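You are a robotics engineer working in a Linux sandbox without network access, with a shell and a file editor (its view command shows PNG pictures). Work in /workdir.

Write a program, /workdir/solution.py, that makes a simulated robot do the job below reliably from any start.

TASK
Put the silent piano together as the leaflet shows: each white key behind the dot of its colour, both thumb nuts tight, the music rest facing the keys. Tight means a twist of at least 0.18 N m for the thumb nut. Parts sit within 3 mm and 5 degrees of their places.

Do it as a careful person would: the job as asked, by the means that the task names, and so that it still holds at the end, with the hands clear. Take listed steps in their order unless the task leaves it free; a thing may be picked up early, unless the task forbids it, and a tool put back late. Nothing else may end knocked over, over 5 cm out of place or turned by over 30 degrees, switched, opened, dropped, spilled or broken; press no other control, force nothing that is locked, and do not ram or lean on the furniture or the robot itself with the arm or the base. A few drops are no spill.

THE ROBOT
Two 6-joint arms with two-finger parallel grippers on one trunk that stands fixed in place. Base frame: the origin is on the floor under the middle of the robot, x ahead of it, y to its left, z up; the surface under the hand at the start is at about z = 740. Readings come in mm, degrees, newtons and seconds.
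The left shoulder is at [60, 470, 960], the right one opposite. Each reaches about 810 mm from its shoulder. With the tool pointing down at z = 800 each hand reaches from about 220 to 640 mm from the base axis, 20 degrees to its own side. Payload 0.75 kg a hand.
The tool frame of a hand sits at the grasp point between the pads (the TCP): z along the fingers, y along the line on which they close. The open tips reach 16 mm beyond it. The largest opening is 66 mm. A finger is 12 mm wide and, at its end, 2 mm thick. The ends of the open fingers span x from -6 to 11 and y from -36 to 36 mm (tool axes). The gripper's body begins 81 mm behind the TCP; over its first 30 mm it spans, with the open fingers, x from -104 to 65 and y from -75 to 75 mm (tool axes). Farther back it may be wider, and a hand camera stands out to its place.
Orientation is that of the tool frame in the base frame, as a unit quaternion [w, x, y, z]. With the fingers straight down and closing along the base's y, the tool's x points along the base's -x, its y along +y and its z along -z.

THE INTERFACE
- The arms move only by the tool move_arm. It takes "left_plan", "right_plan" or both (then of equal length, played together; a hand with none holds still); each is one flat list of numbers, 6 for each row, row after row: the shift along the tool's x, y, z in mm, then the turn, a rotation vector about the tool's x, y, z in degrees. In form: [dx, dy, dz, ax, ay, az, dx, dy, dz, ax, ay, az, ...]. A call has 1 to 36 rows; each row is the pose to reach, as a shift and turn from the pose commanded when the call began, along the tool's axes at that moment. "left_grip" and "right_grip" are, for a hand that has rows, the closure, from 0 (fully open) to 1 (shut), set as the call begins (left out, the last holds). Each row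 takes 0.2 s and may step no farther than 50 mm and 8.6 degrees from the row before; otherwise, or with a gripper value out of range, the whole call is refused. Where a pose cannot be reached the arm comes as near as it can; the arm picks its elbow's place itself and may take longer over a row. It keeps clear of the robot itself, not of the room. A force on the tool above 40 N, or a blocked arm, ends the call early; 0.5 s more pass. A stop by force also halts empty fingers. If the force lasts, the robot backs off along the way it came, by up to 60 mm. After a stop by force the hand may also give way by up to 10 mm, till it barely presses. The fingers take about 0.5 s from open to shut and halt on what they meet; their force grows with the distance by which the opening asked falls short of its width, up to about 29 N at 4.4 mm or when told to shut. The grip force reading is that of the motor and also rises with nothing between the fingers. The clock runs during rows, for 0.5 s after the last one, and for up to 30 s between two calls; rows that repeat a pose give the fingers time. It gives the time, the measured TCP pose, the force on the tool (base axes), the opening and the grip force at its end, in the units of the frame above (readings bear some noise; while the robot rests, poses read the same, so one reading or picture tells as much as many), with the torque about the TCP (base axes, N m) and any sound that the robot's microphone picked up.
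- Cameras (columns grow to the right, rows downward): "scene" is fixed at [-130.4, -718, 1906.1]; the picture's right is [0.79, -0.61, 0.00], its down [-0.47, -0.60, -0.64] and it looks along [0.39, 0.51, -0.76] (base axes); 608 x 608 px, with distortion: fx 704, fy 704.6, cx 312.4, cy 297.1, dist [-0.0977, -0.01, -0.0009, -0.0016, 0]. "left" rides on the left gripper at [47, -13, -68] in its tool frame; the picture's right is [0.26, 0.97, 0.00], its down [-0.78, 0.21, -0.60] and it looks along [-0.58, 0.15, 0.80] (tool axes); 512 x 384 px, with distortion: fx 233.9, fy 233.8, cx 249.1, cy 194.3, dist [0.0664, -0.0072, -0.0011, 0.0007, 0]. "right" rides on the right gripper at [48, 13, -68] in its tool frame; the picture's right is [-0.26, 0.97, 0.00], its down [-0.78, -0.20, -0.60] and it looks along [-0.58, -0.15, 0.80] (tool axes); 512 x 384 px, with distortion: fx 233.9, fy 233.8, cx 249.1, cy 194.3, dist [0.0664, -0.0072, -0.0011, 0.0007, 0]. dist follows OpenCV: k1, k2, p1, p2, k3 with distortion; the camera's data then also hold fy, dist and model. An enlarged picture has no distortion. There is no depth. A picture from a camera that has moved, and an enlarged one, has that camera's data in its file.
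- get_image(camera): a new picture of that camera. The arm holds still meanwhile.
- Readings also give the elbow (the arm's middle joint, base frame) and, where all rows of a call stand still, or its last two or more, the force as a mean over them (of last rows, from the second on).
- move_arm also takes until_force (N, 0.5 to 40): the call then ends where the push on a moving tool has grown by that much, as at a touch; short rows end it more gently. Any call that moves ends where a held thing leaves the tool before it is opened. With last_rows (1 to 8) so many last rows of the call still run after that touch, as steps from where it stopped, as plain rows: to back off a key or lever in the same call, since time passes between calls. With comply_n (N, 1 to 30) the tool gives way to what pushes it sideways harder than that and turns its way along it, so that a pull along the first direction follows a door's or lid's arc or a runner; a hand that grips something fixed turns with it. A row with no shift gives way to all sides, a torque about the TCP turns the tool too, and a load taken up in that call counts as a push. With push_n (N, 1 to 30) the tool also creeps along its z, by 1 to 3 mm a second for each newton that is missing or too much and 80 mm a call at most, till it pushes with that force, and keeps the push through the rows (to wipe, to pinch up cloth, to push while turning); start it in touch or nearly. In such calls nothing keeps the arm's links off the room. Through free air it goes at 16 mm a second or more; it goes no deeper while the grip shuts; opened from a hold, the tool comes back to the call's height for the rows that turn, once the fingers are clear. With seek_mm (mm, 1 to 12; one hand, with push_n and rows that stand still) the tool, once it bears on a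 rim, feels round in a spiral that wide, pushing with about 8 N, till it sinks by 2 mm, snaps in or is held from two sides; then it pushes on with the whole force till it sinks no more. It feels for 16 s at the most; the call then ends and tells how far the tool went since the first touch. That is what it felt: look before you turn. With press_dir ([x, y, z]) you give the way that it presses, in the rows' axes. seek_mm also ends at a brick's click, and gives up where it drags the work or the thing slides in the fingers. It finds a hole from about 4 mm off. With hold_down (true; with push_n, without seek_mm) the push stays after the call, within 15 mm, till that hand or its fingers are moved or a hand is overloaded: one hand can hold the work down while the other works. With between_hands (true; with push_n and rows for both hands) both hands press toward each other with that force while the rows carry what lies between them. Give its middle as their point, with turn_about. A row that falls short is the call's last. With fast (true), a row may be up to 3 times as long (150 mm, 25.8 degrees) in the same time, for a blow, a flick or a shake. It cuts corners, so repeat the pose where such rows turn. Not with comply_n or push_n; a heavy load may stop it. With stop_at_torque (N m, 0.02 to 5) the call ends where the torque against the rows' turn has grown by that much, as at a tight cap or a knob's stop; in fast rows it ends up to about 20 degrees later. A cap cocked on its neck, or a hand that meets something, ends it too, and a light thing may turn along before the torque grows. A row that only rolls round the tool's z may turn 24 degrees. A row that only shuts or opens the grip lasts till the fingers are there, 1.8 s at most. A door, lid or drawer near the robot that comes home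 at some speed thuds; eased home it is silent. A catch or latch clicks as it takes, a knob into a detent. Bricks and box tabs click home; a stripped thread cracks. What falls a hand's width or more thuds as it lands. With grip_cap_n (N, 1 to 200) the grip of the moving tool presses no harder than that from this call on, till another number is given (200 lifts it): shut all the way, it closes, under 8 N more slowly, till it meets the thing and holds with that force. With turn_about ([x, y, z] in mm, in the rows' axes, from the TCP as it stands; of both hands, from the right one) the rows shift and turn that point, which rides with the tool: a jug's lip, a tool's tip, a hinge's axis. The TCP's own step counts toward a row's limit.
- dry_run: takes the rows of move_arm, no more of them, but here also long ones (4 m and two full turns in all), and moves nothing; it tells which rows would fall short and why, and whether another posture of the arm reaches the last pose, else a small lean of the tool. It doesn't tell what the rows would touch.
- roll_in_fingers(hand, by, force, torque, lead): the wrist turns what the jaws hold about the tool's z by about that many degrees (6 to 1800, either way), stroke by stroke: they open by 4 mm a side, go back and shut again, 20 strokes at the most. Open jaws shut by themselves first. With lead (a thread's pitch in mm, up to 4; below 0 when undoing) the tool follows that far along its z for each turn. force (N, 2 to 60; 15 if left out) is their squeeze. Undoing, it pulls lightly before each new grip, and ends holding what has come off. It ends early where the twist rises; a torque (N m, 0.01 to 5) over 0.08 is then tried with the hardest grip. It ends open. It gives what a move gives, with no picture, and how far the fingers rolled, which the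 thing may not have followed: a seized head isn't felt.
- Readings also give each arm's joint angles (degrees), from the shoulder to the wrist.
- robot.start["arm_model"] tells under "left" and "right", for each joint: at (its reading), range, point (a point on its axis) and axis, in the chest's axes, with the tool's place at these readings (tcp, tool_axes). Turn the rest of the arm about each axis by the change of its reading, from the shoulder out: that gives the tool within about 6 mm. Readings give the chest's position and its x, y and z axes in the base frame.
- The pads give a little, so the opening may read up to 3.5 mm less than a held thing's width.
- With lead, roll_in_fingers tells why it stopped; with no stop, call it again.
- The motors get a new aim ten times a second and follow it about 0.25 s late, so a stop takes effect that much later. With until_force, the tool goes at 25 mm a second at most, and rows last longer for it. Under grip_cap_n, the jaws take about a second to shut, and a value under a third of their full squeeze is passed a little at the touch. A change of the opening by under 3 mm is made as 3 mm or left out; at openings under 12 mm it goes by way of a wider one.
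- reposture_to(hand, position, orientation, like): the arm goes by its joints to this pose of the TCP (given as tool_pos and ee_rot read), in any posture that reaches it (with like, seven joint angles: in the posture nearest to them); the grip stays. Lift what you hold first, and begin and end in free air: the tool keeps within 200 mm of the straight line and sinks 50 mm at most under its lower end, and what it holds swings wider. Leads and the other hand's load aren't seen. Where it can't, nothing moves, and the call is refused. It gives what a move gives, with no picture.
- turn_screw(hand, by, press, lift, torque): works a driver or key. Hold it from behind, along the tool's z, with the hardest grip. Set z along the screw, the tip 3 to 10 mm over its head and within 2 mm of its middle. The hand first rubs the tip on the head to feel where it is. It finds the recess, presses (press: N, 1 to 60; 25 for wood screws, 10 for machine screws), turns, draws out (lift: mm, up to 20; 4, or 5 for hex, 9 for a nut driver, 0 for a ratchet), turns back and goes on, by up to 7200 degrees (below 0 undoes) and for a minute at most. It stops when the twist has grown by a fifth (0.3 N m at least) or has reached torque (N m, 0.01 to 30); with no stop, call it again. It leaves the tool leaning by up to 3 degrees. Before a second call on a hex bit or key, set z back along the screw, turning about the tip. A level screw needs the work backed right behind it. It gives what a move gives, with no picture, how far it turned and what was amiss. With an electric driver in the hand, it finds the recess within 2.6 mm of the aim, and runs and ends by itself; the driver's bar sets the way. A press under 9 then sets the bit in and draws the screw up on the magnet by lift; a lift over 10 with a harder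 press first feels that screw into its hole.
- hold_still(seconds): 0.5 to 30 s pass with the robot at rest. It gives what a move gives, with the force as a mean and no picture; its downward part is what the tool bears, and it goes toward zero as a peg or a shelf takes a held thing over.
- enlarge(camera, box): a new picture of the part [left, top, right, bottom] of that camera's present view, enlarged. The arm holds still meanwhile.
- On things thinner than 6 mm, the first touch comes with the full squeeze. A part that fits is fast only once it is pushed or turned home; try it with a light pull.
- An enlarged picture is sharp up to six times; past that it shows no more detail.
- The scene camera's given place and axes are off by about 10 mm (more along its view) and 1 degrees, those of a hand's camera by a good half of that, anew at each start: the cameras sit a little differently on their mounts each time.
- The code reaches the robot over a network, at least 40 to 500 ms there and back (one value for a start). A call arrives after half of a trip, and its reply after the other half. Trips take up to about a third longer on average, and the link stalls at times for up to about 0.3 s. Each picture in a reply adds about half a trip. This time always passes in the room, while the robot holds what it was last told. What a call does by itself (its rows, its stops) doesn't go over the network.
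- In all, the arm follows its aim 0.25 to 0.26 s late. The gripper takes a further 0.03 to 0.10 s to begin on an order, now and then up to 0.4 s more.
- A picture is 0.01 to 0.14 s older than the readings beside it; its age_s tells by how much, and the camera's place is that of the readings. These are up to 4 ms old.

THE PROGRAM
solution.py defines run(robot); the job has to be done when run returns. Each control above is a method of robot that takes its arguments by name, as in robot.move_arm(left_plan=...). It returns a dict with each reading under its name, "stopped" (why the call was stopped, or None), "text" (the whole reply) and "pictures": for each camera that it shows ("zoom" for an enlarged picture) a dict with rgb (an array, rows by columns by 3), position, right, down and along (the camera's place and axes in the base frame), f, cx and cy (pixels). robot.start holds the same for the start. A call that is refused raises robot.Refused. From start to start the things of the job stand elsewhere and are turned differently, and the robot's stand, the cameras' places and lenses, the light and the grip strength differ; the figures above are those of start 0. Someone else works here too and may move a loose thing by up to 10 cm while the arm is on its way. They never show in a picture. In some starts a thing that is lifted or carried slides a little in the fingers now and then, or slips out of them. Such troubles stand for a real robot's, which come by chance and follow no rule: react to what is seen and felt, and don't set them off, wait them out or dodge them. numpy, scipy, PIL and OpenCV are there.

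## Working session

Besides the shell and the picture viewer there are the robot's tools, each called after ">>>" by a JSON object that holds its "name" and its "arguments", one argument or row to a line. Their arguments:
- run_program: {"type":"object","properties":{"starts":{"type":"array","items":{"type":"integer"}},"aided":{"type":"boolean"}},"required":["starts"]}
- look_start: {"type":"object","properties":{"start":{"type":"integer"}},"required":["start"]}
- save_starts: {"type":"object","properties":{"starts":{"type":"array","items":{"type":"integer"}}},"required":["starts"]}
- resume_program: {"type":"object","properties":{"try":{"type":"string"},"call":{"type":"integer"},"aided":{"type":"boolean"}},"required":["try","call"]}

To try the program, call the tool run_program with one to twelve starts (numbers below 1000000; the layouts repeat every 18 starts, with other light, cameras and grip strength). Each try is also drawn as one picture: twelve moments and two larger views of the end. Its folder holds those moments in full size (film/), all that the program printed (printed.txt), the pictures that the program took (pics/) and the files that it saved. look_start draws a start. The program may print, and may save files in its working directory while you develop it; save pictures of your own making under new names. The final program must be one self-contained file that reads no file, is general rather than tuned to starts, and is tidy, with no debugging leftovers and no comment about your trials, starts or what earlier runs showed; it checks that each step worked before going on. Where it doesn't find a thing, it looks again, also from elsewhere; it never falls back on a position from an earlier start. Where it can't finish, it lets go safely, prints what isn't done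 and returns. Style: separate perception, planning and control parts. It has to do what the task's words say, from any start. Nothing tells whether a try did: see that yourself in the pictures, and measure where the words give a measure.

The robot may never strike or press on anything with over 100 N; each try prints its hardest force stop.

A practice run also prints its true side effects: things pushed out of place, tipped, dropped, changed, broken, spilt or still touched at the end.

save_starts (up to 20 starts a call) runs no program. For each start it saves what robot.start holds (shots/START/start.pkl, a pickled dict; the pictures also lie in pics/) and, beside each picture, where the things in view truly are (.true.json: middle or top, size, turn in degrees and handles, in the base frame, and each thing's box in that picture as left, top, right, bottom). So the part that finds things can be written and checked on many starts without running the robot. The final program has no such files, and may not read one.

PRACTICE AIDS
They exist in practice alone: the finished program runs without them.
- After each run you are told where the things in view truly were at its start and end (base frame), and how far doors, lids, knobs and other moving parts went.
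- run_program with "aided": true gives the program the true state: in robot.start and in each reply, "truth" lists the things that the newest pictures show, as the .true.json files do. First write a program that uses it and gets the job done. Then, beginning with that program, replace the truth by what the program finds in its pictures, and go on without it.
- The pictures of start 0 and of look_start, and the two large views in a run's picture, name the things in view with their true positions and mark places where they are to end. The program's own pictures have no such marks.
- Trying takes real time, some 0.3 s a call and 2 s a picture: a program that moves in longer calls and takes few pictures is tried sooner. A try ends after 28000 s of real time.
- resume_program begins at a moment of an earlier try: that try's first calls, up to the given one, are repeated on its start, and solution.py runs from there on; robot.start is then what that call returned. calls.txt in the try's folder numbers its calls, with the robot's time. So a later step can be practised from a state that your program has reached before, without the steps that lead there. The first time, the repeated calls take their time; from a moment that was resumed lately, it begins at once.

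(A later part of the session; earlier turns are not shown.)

>>> {"name": "run_program", "arguments": {
  "starts": [36,39,42,44,48,49,50,51,53,1,4,12],
  "aided": true
}}

```text
start 36: the program ran to its end; ended at 1266 s after 658 calls; force stops 0; side effects: none; picture: runs/018_start36/film.png
truly, at the start (base frame, mm): key bed middle [433.0, 51.0, 772.0], turned -84.0 degrees; red dot key middle [433.0, 425.0, 747.0], turned -89.0 degrees; black key middle [450.0, -223.0, 753.0], turned -89.0 degrees; orange dot key middle [418.0, 217.0, 747.0], turned -90.0 degrees; black key middle [537.0, -269.0, 753.0], turned -90.0 degrees; yellow dot key middle [418.0, 327.0, 747.0], turned -90.0 degrees; green dot key middle [460.0, -166.0, 747.0], turned -90.0 degrees; black key middle [459.0, -314.0, 753.0], turned -93.0 degrees; teal dot key middle [488.0, 553.0, 747.0], turned -123.0 degrees; black key middle [442.0, -347.0, 753.0], turned -90.0 degrees; blue dot key middle [438.0, -119.0, 747.0], turned -93.0 degrees; black key middle [472.0, -431.0, 753.0], turned -108.0 degrees; purple dot key middle [459.0, 374.0, 747.0], turned -89.0 degrees; pink dot key middle [469.0, 272.0, 747.0], turned -86.0 degrees; key rail middle [228.0, 420.0, 752.0], turned 82.0 degrees; music rest middle [284.0, -289.0, 782.0], turned -117.0 degrees
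truly, at the end (base frame, mm): key bed middle [412.0, 57.0, 772.0], turned -86.0 degrees; red dot key middle [415.0, 139.0, 771.0], turned -86.0 degrees; black key middle [440.0, 132.0, 777.0], turned -86.0 degrees; orange dot key middle [417.0, 116.0, 771.0], turned -86.0 degrees; black key middle [449.0, 9.0, 777.0], turned -86.0 degrees; yellow dot key middle [418.0, 92.0, 771.0], turned -86.0 degrees; green dot key middle [420.0, 69.0, 771.0], turned -86.0 degrees; black key middle [442.0, 104.0, 777.0], turned -86.0 degrees; teal dot key middle [422.0, 45.0, 771.0], turned -86.0 degrees; black key middle [445.0, 63.0, 777.0], turned -86.0 degrees; blue dot key middle [424.0, 22.0, 771.0], turned -86.0 degrees; black key middle [447.0, 35.0, 777.0], turned -86.0 degrees; purple dot key middle [425.0, -1.0, 771.0], turned -86.0 degrees; pink dot key middle [427.0, -25.0, 771.0], turned -86.0 degrees; key rail middle [454.0, 59.0, 796.0], turned -86.0 degrees; music rest middle [456.0, 59.0, 840.0], turned -86.0 degrees
survey 127; white 418; black 704; rail 754; nut 1184; rest 1259; real 4759 cpu 112 pics 164 mem 224

start 39: the program ran to its end; ended at 1192 s after 623 calls; force stops 0; side effects: none; picture: runs/018_start39/film.png
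truly, at the start (base frame, mm): key bed middle [365.0, -41.0, 772.0], turned -86.0 degrees; red dot key middle [434.0, 327.0, 747.0], turned -88.0 degrees; black key middle [379.0, -326.0, 753.0], turned -89.0 degrees; orange dot key middle [408.0, 136.0, 747.0], turned -90.0 degrees; black key middle [445.0, -373.0, 753.0], turned -89.0 degrees; yellow dot key middle [430.0, 236.0, 747.0], turned -91.0 degrees; green dot key middle [435.0, -276.0, 747.0], turned -88.0 degrees; black key middle [422.0, -405.0, 753.0], turned -88.0 degrees; teal dot key middle [541.0, 385.0, 747.0], turned -97.0 degrees; black key middle [455.0, -446.0, 753.0], turned -91.0 degrees; blue dot key middle [427.0, -222.0, 747.0], turned -91.0 degrees; black key middle [567.0, -491.0, 753.0], turned -94.0 degrees; purple dot key middle [418.0, 281.0, 747.0], turned -90.0 degrees; pink dot key middle [426.0, 179.0, 747.0], turned -90.0 degrees; key rail middle [242.0, 233.0, 752.0], turned -94.0 degrees; music rest middle [257.0, -447.0, 782.0], turned -75.0 degrees
truly, at the end (base frame, mm): key bed middle [343.0, -41.0, 772.0], turned -84.0 degrees; red dot key middle [342.0, 42.0, 771.0], turned -84.0 degrees; black key middle [378.0, -61.0, 777.0], turned -84.0 degrees; orange dot key middle [345.0, 18.0, 771.0], turned -84.0 degrees; black key middle [375.0, -34.0, 777.0], turned -84.0 degrees; yellow dot key middle [348.0, -5.0, 771.0], turned -84.0 degrees; green dot key middle [350.0, -28.0, 771.0], turned -84.0 degrees; black key middle [381.0, -87.0, 777.0], turned -84.0 degrees; teal dot key middle [352.0, -51.0, 771.0], turned -84.0 degrees; black key middle [368.0, 35.0, 777.0], turned -84.0 degrees; blue dot key middle [355.0, -75.0, 771.0], turned -84.0 degrees; black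 key middle [371.0, 7.0, 777.0], turned -84.0 degrees; purple dot key middle [357.0, -98.0, 771.0], turned -84.0 degrees; pink dot key middle [360.0, -122.0, 771.0], turned -84.0 degrees; key rail middle [385.0, -35.0, 796.0], turned -83.0 degrees; music rest middle [387.0, -36.0, 840.0], turned -84.0 degrees
survey 166; white 490; black 664; rail 722; nut 1122; rest 1185; real 4214 cpu 113 pics 165 mem 228

start 42: the program ran to its end; ended at 1077 s after 615 calls; force stops 0; side effects: none; picture: runs/018_start42/film.png
truly, at the start (base frame, mm): key bed middle [361.0, 49.0, 772.0], turned 85.0 degrees; red dot key middle [439.0, 434.0, 747.0], turned -88.0 degrees; black key middle [447.0, -215.0, 753.0], turned -89.0 degrees; orange dot key middle [418.0, 217.0, 747.0], turned -90.0 degrees; black key middle [444.0, -260.0, 753.0], turned -97.0 degrees; yellow dot key middle [475.0, 322.0, 747.0], turned 92.0 degrees; green dot key middle [396.0, -179.0, 747.0], turned -91.0 degrees; black key middle [435.0, -308.0, 753.0], turned -95.0 degrees; teal dot key middle [413.0, 525.0, 747.0], turned -99.0 degrees; black key middle [419.0, -349.0, 753.0], turned -91.0 degrees; blue dot key middle [436.0, -131.0, 747.0], turned -87.0 degrees; black key middle [447.0, -407.0, 753.0], turned -77.0 degrees; purple dot key middle [412.0, 378.0, 747.0], turned -87.0 degrees; pink dot key middle [391.0, 266.0, 747.0], turned -85.0 degrees; key rail middle [255.0, 476.0, 752.0], turned 90.0 degrees; music rest middle [220.0, -331.0, 782.0], turned -87.0 degrees
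truly, at the end (base frame, mm): key bed middle [334.0, 43.0, 772.0], turned 82.0 degrees; red dot key middle [314.0, -37.0, 771.0], turned 82.0 degrees; black key middle [291.0, -25.0, 777.0], turned 82.0 degrees; orange dot key middle [317.0, -14.0, 771.0], turned 82.0 degrees; black key middle [295.0, 3.0, 777.0], turned 82.0 degrees; yellow dot key middle [321.0, 9.0, 771.0], turned 82.0 degrees; green dot key middle [324.0, 32.0, 771.0], turned 82.0 degrees; black key middle [301.0, 44.0, 777.0], turned 82.0 degrees; teal dot key middle [327.0, 56.0, 771.0], turned 82.0 degrees; black key middle [304.0, 71.0, 777.0], turned 82.0 degrees; blue dot key middle [330.0, 79.0, 771.0], turned 82.0 degrees; black key middle [308.0, 97.0, 777.0], turned 82.0 degrees; purple dot key middle [334.0, 102.0, 771.0], turned 82.0 degrees; pink dot key middle [337.0, 125.0, 771.0], turned 82.0 degrees; key rail middle [292.0, 50.0, 796.0], turned 82.0 degrees; music rest middle [290.0, 51.0, 840.0], turned 82.0 degrees
survey 137; white 408; black 598; rail 622; nut 998; rest 1071; real 3897 cpu 104 pics 155 mem 237

start 44: the program ran to its end; ended at 1254 s after 681 calls; force stops 0; side effects: none; picture: runs/018_start44/film.png
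truly, at the start (base frame, mm): key bed middle [462.0, -92.0, 772.0], turned -91.0 degrees; red dot key middle [547.0, 294.0, 747.0], turned -86.0 degrees; black key middle [495.0, -373.0, 753.0], turned -96.0 degrees; orange dot key middle [484.0, 66.0, 747.0], turned -87.0 degrees; black key middle [503.0, -417.0, 753.0], turned -92.0 degrees; yellow dot key middle [460.0, 184.0, 747.0], turned -91.0 degrees; green dot key middle [492.0, -324.0, 747.0], turned -92.0 degrees; black key middle [507.0, -452.0, 753.0], turned -92.0 degrees; teal dot key middle [453.0, 436.0, 747.0], turned 47.0 degrees; black key middle [522.0, -489.0, 753.0], turned -88.0 degrees; blue dot key middle [475.0, -253.0, 747.0], turned -85.0 degrees; black key middle [564.0, -575.0, 753.0], turned -97.0 degrees; purple dot key middle [504.0, 237.0, 747.0], turned -89.0 degrees; pink dot key middle [469.0, 125.0, 747.0], turned -86.0 degrees; key rail middle [264.0, 235.0, 752.0], turned -90.0 degrees; music rest middle [305.0, -514.0, 782.0], turned -108.0 degrees
truly, at the end (base frame, mm): key bed middle [443.0, -97.0, 772.0], turned -92.0 degrees; red dot key middle [454.0, -15.0, 771.0], turned -92.0 degrees; black key middle [476.0, -94.0, 777.0], turned -92.0 degrees; orange dot key middle [453.0, -38.0, 771.0], turned -92.0 degrees; black key middle [475.0, -148.0, 777.0], turned -92.0 degrees; yellow dot key middle [453.0, -62.0, 771.0], turned -92.0 degrees; green dot key middle [452.0, -85.0, 771.0], turned -92.0 degrees; black key middle [475.0, -121.0, 777.0], turned -92.0 degrees; teal dot key middle [451.0, -109.0, 771.0], turned -92.0 degrees; black key middle [477.0, -53.0, 777.0], turned -92.0 degrees; blue dot key middle [451.0, -132.0, 771.0], turned -92.0 degrees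; black key middle [478.0, -25.0, 777.0], turned -92.0 degrees; purple dot key middle [450.0, -156.0, 771.0], turned -92.0 degrees; pink dot key middle [449.0, -179.0, 771.0], turned -92.0 degrees; key rail middle [486.0, -97.0, 796.0], turned -91.0 degrees; music rest middle [488.0, -98.0, 840.0], turned -92.0 degrees
survey 145; white 558; black 756; rail 823; nut 1194; rest 1247; real 4512 cpu 122 pics 174 mem 232

start 48: the program ran to its end; ended at 1342 s after 707 calls; force stops 0; side effects: none; picture: runs/018_start48/film.png
truly, at the start (base frame, mm): key bed middle [502.0, -49.0, 772.0], turned -84.0 degrees; red dot key middle [536.0, 325.0, 747.0], turned -87.0 degrees; black key middle [528.0, -326.0, 753.0], turned -91.0 degrees; orange dot key middle [480.0, 120.0, 747.0], turned -87.0 degrees; black key middle [580.0, -363.0, 753.0], turned -92.0 degrees; yellow dot key middle [524.0, 242.0, 747.0], turned -89.0 degrees; green dot key middle [494.0, -274.0, 747.0], turned -84.0 degrees; black key middle [577.0, -409.0, 753.0], turned -87.0 degrees; teal dot key middle [443.0, 422.0, 747.0], turned -90.0 degrees; black key middle [535.0, -453.0, 753.0], turned -94.0 degrees; blue dot key middle [518.0, -215.0, 747.0], turned -90.0 degrees; black key middle [499.0, -538.0, 753.0], turned -96.0 degrees; purple dot key middle [518.0, 281.0, 747.0], turned -90.0 degrees; pink dot key middle [578.0, 171.0, 747.0], turned 91.0 degrees; key rail middle [676.0, 477.0, 752.0], turned -177.0 degrees; music rest middle [368.0, -429.0, 782.0], turned -117.0 degrees
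truly, at the end (base frame, mm): key bed middle [478.0, -53.0, 772.0], turned -82.0 degrees; red dot key middle [476.0, 29.0, 771.0], turned -82.0 degrees; black key middle [514.0, -72.0, 777.0], turned -82.0 degrees; orange dot key middle [479.0, 6.0, 771.0], turned -82.0 degrees; black key middle [518.0, -99.0, 777.0], turned -82.0 degrees; yellow dot key middle [482.0, -17.0, 771.0], turned -82.0 degrees; green dot key middle [485.0, -40.0, 771.0], turned -83.0 degrees; black key middle [511.0, -45.0, 777.0], turned -82.0 degrees; teal dot key middle [488.0, -64.0, 771.0], turned -83.0 degrees; black key middle [505.0, -4.0, 777.0], turned -82.0 degrees; blue dot key middle [492.0, -87.0, 771.0], turned -83.0 degrees; black key middle [501.0, 23.0, 777.0], turned -82.0 degrees; purple dot key middle [495.0, -110.0, 771.0], turned -83.0 degrees; pink dot key middle [497.0, -134.0, 771.0], turned -83.0 degrees; key rail middle [520.0, -48.0, 796.0], turned 98.0 degrees; music rest middle [523.0, -48.0, 840.0], turned -82.0 degrees
survey 153; white 563; black 721; rail 792; nut 1276; rest 1336; real 4683 cpu 161 pics 185 mem 247

start 49: the program ran to its end; ended at 1223 s after 675 calls; force stops 0; side effects: none; picture: runs/018_start49/film.png
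truly, at the start (base frame, mm): key bed middle [450.0, -96.0, 772.0], turned -87.0 degrees; red dot key middle [518.0, 275.0, 747.0], turned -90.0 degrees; black key middle [502.0, -367.0, 753.0], turned -90.0 degrees; orange dot key middle [521.0, 78.0, 747.0], turned -91.0 degrees; black key middle [581.0, -404.0, 753.0], turned -94.0 degrees; yellow dot key middle [580.0, 170.0, 747.0], turned -85.0 degrees; green dot key middle [491.0, -322.0, 747.0], turned -95.0 degrees; black key middle [524.0, -451.0, 753.0], turned -98.0 degrees; teal dot key middle [590.0, 385.0, 747.0], turned -72.0 degrees; black key middle [518.0, -506.0, 753.0], turned -92.0 degrees; blue dot key middle [506.0, -264.0, 747.0], turned -95.0 degrees; black key middle [554.0, -571.0, 753.0], turned -88.0 degrees; purple dot key middle [527.0, 231.0, 747.0], turned -92.0 degrees; pink dot key middle [518.0, 120.0, 747.0], turned -90.0 degrees; key rail middle [336.0, 250.0, 752.0], turned -81.0 degrees; music rest middle [369.0, -503.0, 782.0], turned -100.0 degrees
truly, at the end (base frame, mm): key bed middle [429.0, -98.0, 772.0], turned -84.0 degrees; red dot key middle [430.0, -16.0, 771.0], turned -85.0 degrees; black key middle [464.0, -119.0, 777.0], turned -85.0 degrees; orange dot key middle [432.0, -39.0, 771.0], turned -85.0 degrees; black key middle [462.0, -92.0, 777.0], turned -85.0 degrees; yellow dot key middle [434.0, -62.0, 771.0], turned -85.0 degrees; green dot key middle [436.0, -86.0, 771.0], turned -85.0 degrees; black key middle [466.0, -145.0, 777.0], turned -85.0 degrees; teal dot key middle [438.0, -109.0, 771.0], turned -85.0 degrees; black key middle [454.0, -23.0, 777.0], turned -85.0 degrees; blue dot key middle [441.0, -133.0, 771.0], turned -85.0 degrees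; black key middle [457.0, -51.0, 777.0], turned -84.0 degrees; purple dot key middle [443.0, -156.0, 771.0], turned -85.0 degrees; pink dot key middle [445.0, -179.0, 771.0], turned -85.0 degrees; key rail middle [471.0, -95.0, 796.0], turned -84.0 degrees; music rest middle [473.0, -94.0, 840.0], turned -85.0 degrees
survey 160; white 548; black 737; rail 797; nut 1163; rest 1216; real 4216 cpu 140 pics 181 mem 250

start 50: the program ran to its end; ended at 1483 s after 700 calls; force stops 0; side effects: none; picture: runs/018_start50/film.png
truly, at the start (base frame, mm): key bed middle [425.0, -101.0, 772.0], turned -85.0 degrees; red dot key middle [468.0, 292.0, 747.0], turned -79.0 degrees; black key middle [520.0, -371.0, 753.0], turned -85.0 degrees; orange dot key middle [475.0, 82.0, 747.0], turned -92.0 degrees; black key middle [503.0, -424.0, 753.0], turned -91.0 degrees; yellow dot key middle [461.0, 176.0, 747.0], turned -87.0 degrees; green dot key middle [480.0, -316.0, 747.0], turned -96.0 degrees; black key middle [498.0, -456.0, 753.0], turned -88.0 degrees; teal dot key middle [484.0, 410.0, 747.0], turned 72.0 degrees; black key middle [509.0, -488.0, 753.0], turned -90.0 degrees; blue dot key middle [468.0, -265.0, 747.0], turned -90.0 degrees; black key middle [512.0, -558.0, 753.0], turned -90.0 degrees; purple dot key middle [468.0, 231.0, 747.0], turned -90.0 degrees; pink dot key middle [468.0, 128.0, 747.0], turned -90.0 degrees; key rail middle [297.0, 223.0, 752.0], turned -95.0 degrees; music rest middle [319.0, -522.0, 782.0], turned -78.0 degrees
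truly, at the end (base frame, mm): key bed middle [402.0, -104.0, 772.0], turned -84.0 degrees; red dot key middle [402.0, -21.0, 771.0], turned -84.0 degrees; black key middle [427.0, -28.0, 777.0], turned -85.0 degrees; orange dot key middle [405.0, -45.0, 771.0], turned -84.0 degrees; black key middle [434.0, -97.0, 777.0], turned -85.0 degrees; yellow dot key middle [407.0, -68.0, 771.0], turned -85.0 degrees; green dot key middle [409.0, -91.0, 771.0], turned -85.0 degrees; black key middle [439.0, -151.0, 777.0], turned -85.0 degrees; teal dot key middle [411.0, -115.0, 771.0], turned -85.0 degrees; black key middle [437.0, -124.0, 777.0], turned -85.0 degrees; blue dot key middle [414.0, -138.0, 771.0], turned -85.0 degrees; black key middle [430.0, -56.0, 777.0], turned -85.0 degrees; purple dot key middle [416.0, -162.0, 771.0], turned -84.0 degrees; pink dot key middle [418.0, -185.0, 771.0], turned -84.0 degrees; key rail middle [444.0, -100.0, 796.0], turned -84.0 degrees; music rest middle [445.0, -99.0, 840.0], turned -84.0 degrees
survey 184; white 557; black 770; rail 811; nut 1406; rest 1476; real 5424 cpu 145 pics 180 mem 248

start 51: the program ran to its end; ended at 1270 s after 680 calls; force stops 0; side effects: none; picture: runs/018_start51/film.png
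truly, at the start (base frame, mm): key bed middle [457.0, -91.0, 772.0], turned -91.0 degrees; red dot key middle [461.0, 278.0, 747.0], turned -88.0 degrees; black key middle [489.0, -373.0, 753.0], turned -91.0 degrees; orange dot key middle [467.0, 67.0, 747.0], turned -90.0 degrees; black key middle [496.0, -422.0, 753.0], turned -91.0 degrees; yellow dot key middle [527.0, 167.0, 747.0], turned -94.0 degrees; green dot key middle [463.0, -322.0, 747.0], turned -91.0 degrees; black key middle [506.0, -459.0, 753.0], turned -95.0 degrees; teal dot key middle [583.0, 343.0, 747.0], turned 89.0 degrees; black key middle [536.0, -511.0, 753.0], turned -91.0 degrees; blue dot key middle [479.0, -264.0, 747.0], turned -84.0 degrees; black key middle [512.0, -582.0, 753.0], turned -89.0 degrees; purple dot key middle [464.0, 230.0, 747.0], turned -89.0 degrees; pink dot key middle [474.0, 113.0, 747.0], turned -87.0 degrees; key rail middle [272.0, 106.0, 752.0], turned -85.0 degrees; music rest middle [354.0, -490.0, 782.0], turned -85.0 degrees
truly, at the end (base frame, mm): key bed middle [439.0, -93.0, 772.0], turned -92.0 degrees; red dot key middle [450.0, -11.0, 771.0], turned -91.0 degrees; black key middle [471.0, -117.0, 777.0], turned -91.0 degrees; orange dot key middle [449.0, -34.0, 771.0], turned -91.0 degrees; black key middle [473.0, -49.0, 777.0], turned -92.0 degrees; yellow dot key middle [448.0, -58.0, 771.0], turned -92.0 degrees; green dot key middle [448.0, -81.0, 771.0], turned -92.0 degrees; black key middle [474.0, -21.0, 777.0], turned -92.0 degrees; teal dot key middle [447.0, -105.0, 771.0], turned -92.0 degrees; black key middle [471.0, -144.0, 777.0], turned -92.0 degrees; blue dot key middle [446.0, -128.0, 771.0], turned -92.0 degrees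; black key middle [472.0, -90.0, 777.0], turned -91.0 degrees; purple dot key middle [446.0, -152.0, 771.0], turned -92.0 degrees; pink dot key middle [445.0, -175.0, 771.0], turned -92.0 degrees; key rail middle [481.0, -94.0, 796.0], turned -91.0 degrees; music rest middle [484.0, -94.0, 840.0], turned -91.0 degrees
survey 134; white 469; black 791; rail 828; nut 1214; rest 1264; real 4573 cpu 135 pics 177 mem 237

start 53: the program ran to its end; ended at 1260 s after 703 calls; force stops 0; side effects: none; picture: runs/018_start53/film.png
truly, at the start (base frame, mm): key bed middle [534.0, -53.0, 772.0], turned -88.0 degrees; red dot key middle [517.0, 325.0, 747.0], turned -90.0 degrees; black key middle [521.0, -312.0, 753.0], turned -88.0 degrees; orange dot key middle [541.0, 129.0, 747.0], turned -92.0 degrees; black key middle [587.0, -362.0, 753.0], turned -85.0 degrees; yellow dot key middle [580.0, 226.0, 747.0], turned -86.0 degrees; green dot key middle [545.0, -271.0, 747.0], turned -92.0 degrees; black key middle [561.0, -405.0, 753.0], turned -88.0 degrees; teal dot key middle [605.0, 461.0, 747.0], turned 140.0 degrees; black key middle [522.0, -446.0, 753.0], turned -83.0 degrees; blue dot key middle [520.0, -214.0, 747.0], turned -90.0 degrees; black key middle [553.0, -531.0, 753.0], turned -97.0 degrees; purple dot key middle [587.0, 282.0, 747.0], turned -89.0 degrees; pink dot key middle [516.0, 174.0, 747.0], turned -91.0 degrees; key rail middle [338.0, 229.0, 752.0], turned 85.0 degrees; music rest middle [345.0, -452.0, 782.0], turned -115.0 degrees
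truly, at the end (base frame, mm): key bed middle [510.0, -58.0, 772.0], turned -86.0 degrees; red dot key middle [514.0, 25.0, 771.0], turned -86.0 degrees; black key middle [547.0, -106.0, 777.0], turned -86.0 degrees; orange dot key middle [515.0, 1.0, 771.0], turned -86.0 degrees; black key middle [545.0, -79.0, 777.0], turned -86.0 degrees; yellow dot key middle [517.0, -22.0, 771.0], turned -86.0 degrees; green dot key middle [518.0, -46.0, 771.0], turned -86.0 degrees; black key middle [543.0, -52.0, 777.0], turned -86.0 degrees; teal dot key middle [520.0, -69.0, 771.0], turned -86.0 degrees; black key middle [541.0, -11.0, 777.0], turned -86.0 degrees; blue dot key middle [521.0, -93.0, 771.0], turned -86.0 degrees; black key middle [539.0, 17.0, 777.0], turned -86.0 degrees; purple dot key middle [523.0, -116.0, 771.0], turned -86.0 degrees; pink dot key middle [524.0, -139.0, 771.0], turned -86.0 degrees; key rail middle [553.0, -56.0, 796.0], turned 94.0 degrees; music rest middle [555.0, -56.0, 840.0], turned -86.0 degrees
survey 173; white 495; black 732; rail 793; nut 1190; rest 1253; real 4429 cpu 131 pics 179 mem 237

start 1: the program ran to its end; ended at 1081 s after 345 calls; force stops 3, the hardest at 47 N; side effects: kb nut0 on the floor; picture: runs/018_start1/film.png
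truly, at the start (base frame, mm): key bed middle [519.0, -164.0, 772.0], turned -91.0 degrees; red dot key middle [517.0, 227.0, 747.0], turned -94.0 degrees; black key middle [576.0, -418.0, 753.0], turned -87.0 degrees; orange dot key middle [533.0, 9.0, 747.0], turned -87.0 degrees; black key middle [569.0, -462.0, 753.0], turned -91.0 degrees; yellow dot key middle [563.0, 117.0, 747.0], turned -92.0 degrees; green dot key middle [575.0, -363.0, 747.0], turned -95.0 degrees; black key middle [518.0, -497.0, 753.0], turned -87.0 degrees; teal dot key middle [578.0, 314.0, 747.0], turned -84.0 degrees; black key middle [569.0, -539.0, 753.0], turned -92.0 degrees; blue dot key middle [518.0, -315.0, 747.0], turned -90.0 degrees; black key middle [554.0, -600.0, 753.0], turned -82.0 degrees; purple dot key middle [534.0, 169.0, 747.0], turned -94.0 degrees; pink dot key middle [501.0, 60.0, 747.0], turned -93.0 degrees; key rail middle [322.0, 37.0, 752.0], turned -95.0 degrees; music rest middle [355.0, -501.0, 782.0], turned -60.0 degrees
truly, at the end (base frame, mm): key bed middle [519.0, -164.0, 772.0], turned -91.0 degrees; red dot key middle [517.0, 227.0, 747.0], turned -94.0 degrees; black key middle [576.0, -418.0, 753.0], turned -87.0 degrees; orange dot key middle [534.0, 12.0, 747.0], turned -89.0 degrees; black key middle [569.0, -462.0, 753.0], turned -91.0 degrees; yellow dot key middle [563.0, 117.0, 747.0], turned -92.0 degrees; green dot key middle [575.0, -363.0, 747.0], turned -95.0 degrees; black key middle [532.0, -497.0, 753.0], turned -87.0 degrees; teal dot key middle [578.0, 314.0, 747.0], turned -84.0 degrees; black key middle [569.0, -539.0, 753.0], turned -92.0 degrees; blue dot key middle [548.0, -320.0, 747.0], turned -90.0 degrees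; black key middle [554.0, -600.0, 753.0], turned -82.0 degrees; purple dot key middle [534.0, 169.0, 747.0], turned -94.0 degrees; pink dot key middle [501.0, 60.0, 747.0], turned -93.0 degrees; key rail middle [407.0, -20.0, 752.0], turned -175.0 degrees; music rest middle [635.0, -207.0, 787.0], turned 21.0 degrees
thumb nut 1 ok [(13, 90), (14, 90), (0, 0)] 88 s
nut 2 no drop no way to lay
thumb nut 2 ok [(12, 90), 'pose is now the measured one', (12, 90), 'pose is now the measured one', (12, 90), 'pose is now the measured one', (12, 90), (11, 90), (13, 90), (-1, 0)] 85 s
drag black key [11.89 -1.45]
drag thumb nut [-31.29  -5.55]
thumb nut bed ok [(22, 0), 't or its neighbour has moved', (22, 0), (0, 0)] 46 s
music rest bed not found [] 57 s
thumb nut 60 not found [] 54 s
key rail bed FAILED [(24, 7), 'l or its neighbour has moved', (38, 117), 'l or its neighbour has moved', (42, 138), 'l or its neighbour has moved', (31, 106), "didn't close on the key rail", (0, 0), 'nd can get at the music rest', (0, 0), 'nd can get at the music rest', (0, 0), 'nd can get at the music rest'] 537 s
Traceback (most recent call last):
  File "solution.py", line 2874, in run
    try: main(job)
         ~~~~^^^^^
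  File "solution.py", line 2993, in main
    (drill if os.path.exists(key) else full)(job)
    ~~~~~~~~~~~~~~~~~~~~~~~~~~~~~~~~~~~~~~~~^^^^^
  File "solution.py", line 2985, in drill
    else: drop(job, part, mode, rng)
          ~~~~^^^^^^^^^^^^^^^^^^^^^^
  File "solution.py", line 2931, in drop
    giver = min((g for g in planner.givers(part) if g.grasp.exact), key=lambda g: g.cost)
ValueError: min() iterable argument is empty

real 2622 cpu 364 pics 102 mem 255

start 4: the program ran to its end; ended at 684 s after 280 calls; force stops 0; side effects: none; picture: runs/018_start4/film.png
truly, at the start (base frame, mm): key bed middle [512.0, -149.0, 772.0], turned -86.0 degrees; red dot key middle [528.0, 262.0, 747.0], turned -90.0 degrees; black key middle [528.0, -423.0, 753.0], turned -95.0 degrees; orange dot key middle [518.0, 17.0, 747.0], turned -90.0 degrees; black key middle [498.0, -469.0, 753.0], turned -91.0 degrees; yellow dot key middle [513.0, 137.0, 747.0], turned -93.0 degrees; green dot key middle [492.0, -364.0, 747.0], turned -87.0 degrees; black key middle [532.0, -508.0, 753.0], turned -91.0 degrees; teal dot key middle [591.0, 333.0, 747.0], turned 79.0 degrees; black key middle [537.0, -551.0, 753.0], turned -92.0 degrees; blue dot key middle [518.0, -315.0, 747.0], turned -90.0 degrees; black key middle [622.0, -624.0, 753.0], turned -66.0 degrees; purple dot key middle [518.0, 181.0, 747.0], turned -90.0 degrees; pink dot key middle [535.0, 71.0, 747.0], turned -95.0 degrees; key rail middle [349.0, 197.0, 752.0], turned -95.0 degrees; music rest middle [374.0, -576.0, 782.0], turned -72.0 degrees
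truly, at the end (base frame, mm): key bed middle [512.0, -149.0, 772.0], turned -86.0 degrees; red dot key middle [528.0, 262.0, 747.0], turned -90.0 degrees; black key middle [528.0, -423.0, 753.0], turned -95.0 degrees; orange dot key middle [518.0, 17.0, 747.0], turned -90.0 degrees; black key middle [498.0, -469.0, 753.0], turned -91.0 degrees; yellow dot key middle [513.0, 137.0, 747.0], turned -93.0 degrees; green dot key middle [492.0, -364.0, 747.0], turned -87.0 degrees; black key middle [532.0, -508.0, 753.0], turned -91.0 degrees; teal dot key middle [591.0, 333.0, 747.0], turned 79.0 degrees; black key middle [537.0, -551.0, 753.0], turned -92.0 degrees; blue dot key middle [518.0, -315.0, 747.0], turned -90.0 degrees; black key middle [325.0, -89.0, 753.0], turned 4.0 degrees; purple dot key middle [518.0, 181.0, 747.0], turned -90.0 degrees; pink dot key middle [536.0, 71.0, 747.0], turned -95.0 degrees; key rail middle [360.0, 113.0, 752.0], turned 90.0 degrees; music rest middle [331.0, -283.0, 782.0], turned -85.0 degrees
thumb nut 1 ok [(13, 90), (0, 0)] 31 s
nut 2 no drop no way to lay
thumb nut 2 ok [(13, 90), 't or its neighbour has moved', (13, 90), (0, 0)] 33 s
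drag black key [7.41 6.06]
drag thumb nut [-22.51   3.34]
thumb nut bed FAILED [(17, 17), 'y or its neighbour has moved', (17, 17), "n't get beside the black key", (17, 17), "n't get beside the black key", (17, 17), 'y or its neighbour has moved', (17, 17), (17, 17), "thumb nut isn't where it was", (27, 90)] 187 s
music rest bed ok [(37, 4), 't or its neighbour has moved', (37, 4), (0, 0), 't or its neighbour has moved', (0, 0), (0, 0)] 111 s
thumb nut 60 ok [(0, 0)] 5 s
key rail bed ok [(31, 15), 'l or its neighbour has moved', (44, 137), 'l or its neighbour has moved', (27, 15), 'pose is now the measured one', (28, 14), (0, 0)] 94 s
rest 30 no drop no drop pose
music rest 30 ok [(0, 0)] 6 s
real 1575 cpu 142 pics 67 mem 235

start 12: the program ran to its end; ended at 484 s after 196 calls; force stops 0; side effects: none; picture: runs/018_start12/film.png
truly, at the start (base frame, mm): key bed middle [502.0, -49.0, 772.0], turned -84.0 degrees; red dot key middle [536.0, 326.0, 747.0], turned -87.0 degrees; black key middle [528.0, -326.0, 753.0], turned -91.0 degrees; orange dot key middle [479.0, 120.0, 747.0], turned -87.0 degrees; black key middle [580.0, -363.0, 753.0], turned -92.0 degrees; yellow dot key middle [524.0, 242.0, 747.0], turned -89.0 degrees; green dot key middle [494.0, -273.0, 747.0], turned -84.0 degrees; black key middle [577.0, -408.0, 753.0], turned -87.0 degrees; teal dot key middle [443.0, 422.0, 747.0], turned -90.0 degrees; black key middle [535.0, -453.0, 753.0], turned -94.0 degrees; blue dot key middle [518.0, -215.0, 747.0], turned -90.0 degrees; black key middle [499.0, -538.0, 753.0], turned -95.0 degrees; purple dot key middle [517.0, 281.0, 747.0], turned -90.0 degrees; pink dot key middle [578.0, 171.0, 747.0], turned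 91.0 degrees; key rail middle [676.0, 478.0, 752.0], turned -177.0 degrees; music rest middle [368.0, -429.0, 782.0], turned -117.0 degrees
truly, at the end (base frame, mm): key bed middle [502.0, -49.0, 772.0], turned -84.0 degrees; red dot key middle [536.0, 326.0, 747.0], turned -87.0 degrees; black key middle [528.0, -326.0, 753.0], turned -91.0 degrees; orange dot key middle [479.0, 120.0, 747.0], turned -87.0 degrees; black key middle [580.0, -363.0, 753.0], turned -92.0 degrees; yellow dot key middle [524.0, 242.0, 747.0], turned -89.0 degrees; green dot key middle [494.0, -273.0, 747.0], turned -84.0 degrees; black key middle [577.0, -408.0, 753.0], turned -87.0 degrees; teal dot key middle [443.0, 422.0, 747.0], turned -90.0 degrees; black key middle [566.0, -456.0, 753.0], turned -94.0 degrees; blue dot key middle [518.0, -215.0, 747.0], turned -90.0 degrees; black key middle [499.0, -538.0, 753.0], turned -95.0 degrees; purple dot key middle [517.0, 281.0, 747.0], turned -90.0 degrees; pink dot key middle [578.0, 171.0, 747.0], turned 91.0 degrees; key rail middle [676.0, 478.0, 752.0], turned -177.0 degrees; music rest middle [406.0, -367.0, 782.0], turned 149.0 degrees
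thumb nut 1 ok [(13, 90), (0, 0)] 42 s
nut 2 no drop no way to lay
thumb nut 2 ok [(13, 90), (0, 0)] 27 s
drag black key [30.71 -3.35]
drag thumb nut [-15.84   5.62]
thumb nut bed FAILED [(27, 179), 't or its neighbour has moved', (27, 179), "thumb nut isn't where it was", (13, 90), (11, 1), (12, 1), 't or its neighbour has moved', (12, 1), (13, 1), 't or its neighbour has moved'] 124 s
music rest bed ok [(31, 5), (31, 5), (0, 0)] 64 s
thumb nut 60 ok [(0, 0)] 31 s
rail bed no drop the key rail or its neighbour has moved
     ~~~~^^^^^
  File "solution.py", line 2993, in main
    (drill if os.path.exists(key) else full)(job)
    ~~~~~~~~~~~~~~~~~~~~~~~~~~~~~~~~~~~~~~~~^^^^^
  File "solution.py", line 2989, in drill
    t = LOG['clock']; r = put_right(job, part); print(part.name, mode, r, '%.0f s' % (LOG['clock'] - t)); note('RESULT', r)
                          ~~~~~~~~~^^^^^^^^^^^
  File "solution.py", line 2951, in put_right
    job.take_up([])
    ~~~~~~~~~~~^^^^
  File "solution.py", line 2711, in take_up
    return self.drag((on_bed or [stray for stray in strays if stray in parts])[0])
                     ~~~~~~~~~~~~~~~~~~~~~~~~~~~~~~~~~~~~~~~~~~~~~~~~~~~~~~~~~^^^
IndexError: list index out of range

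real 1181 cpu 129 pics 52 mem 206
```

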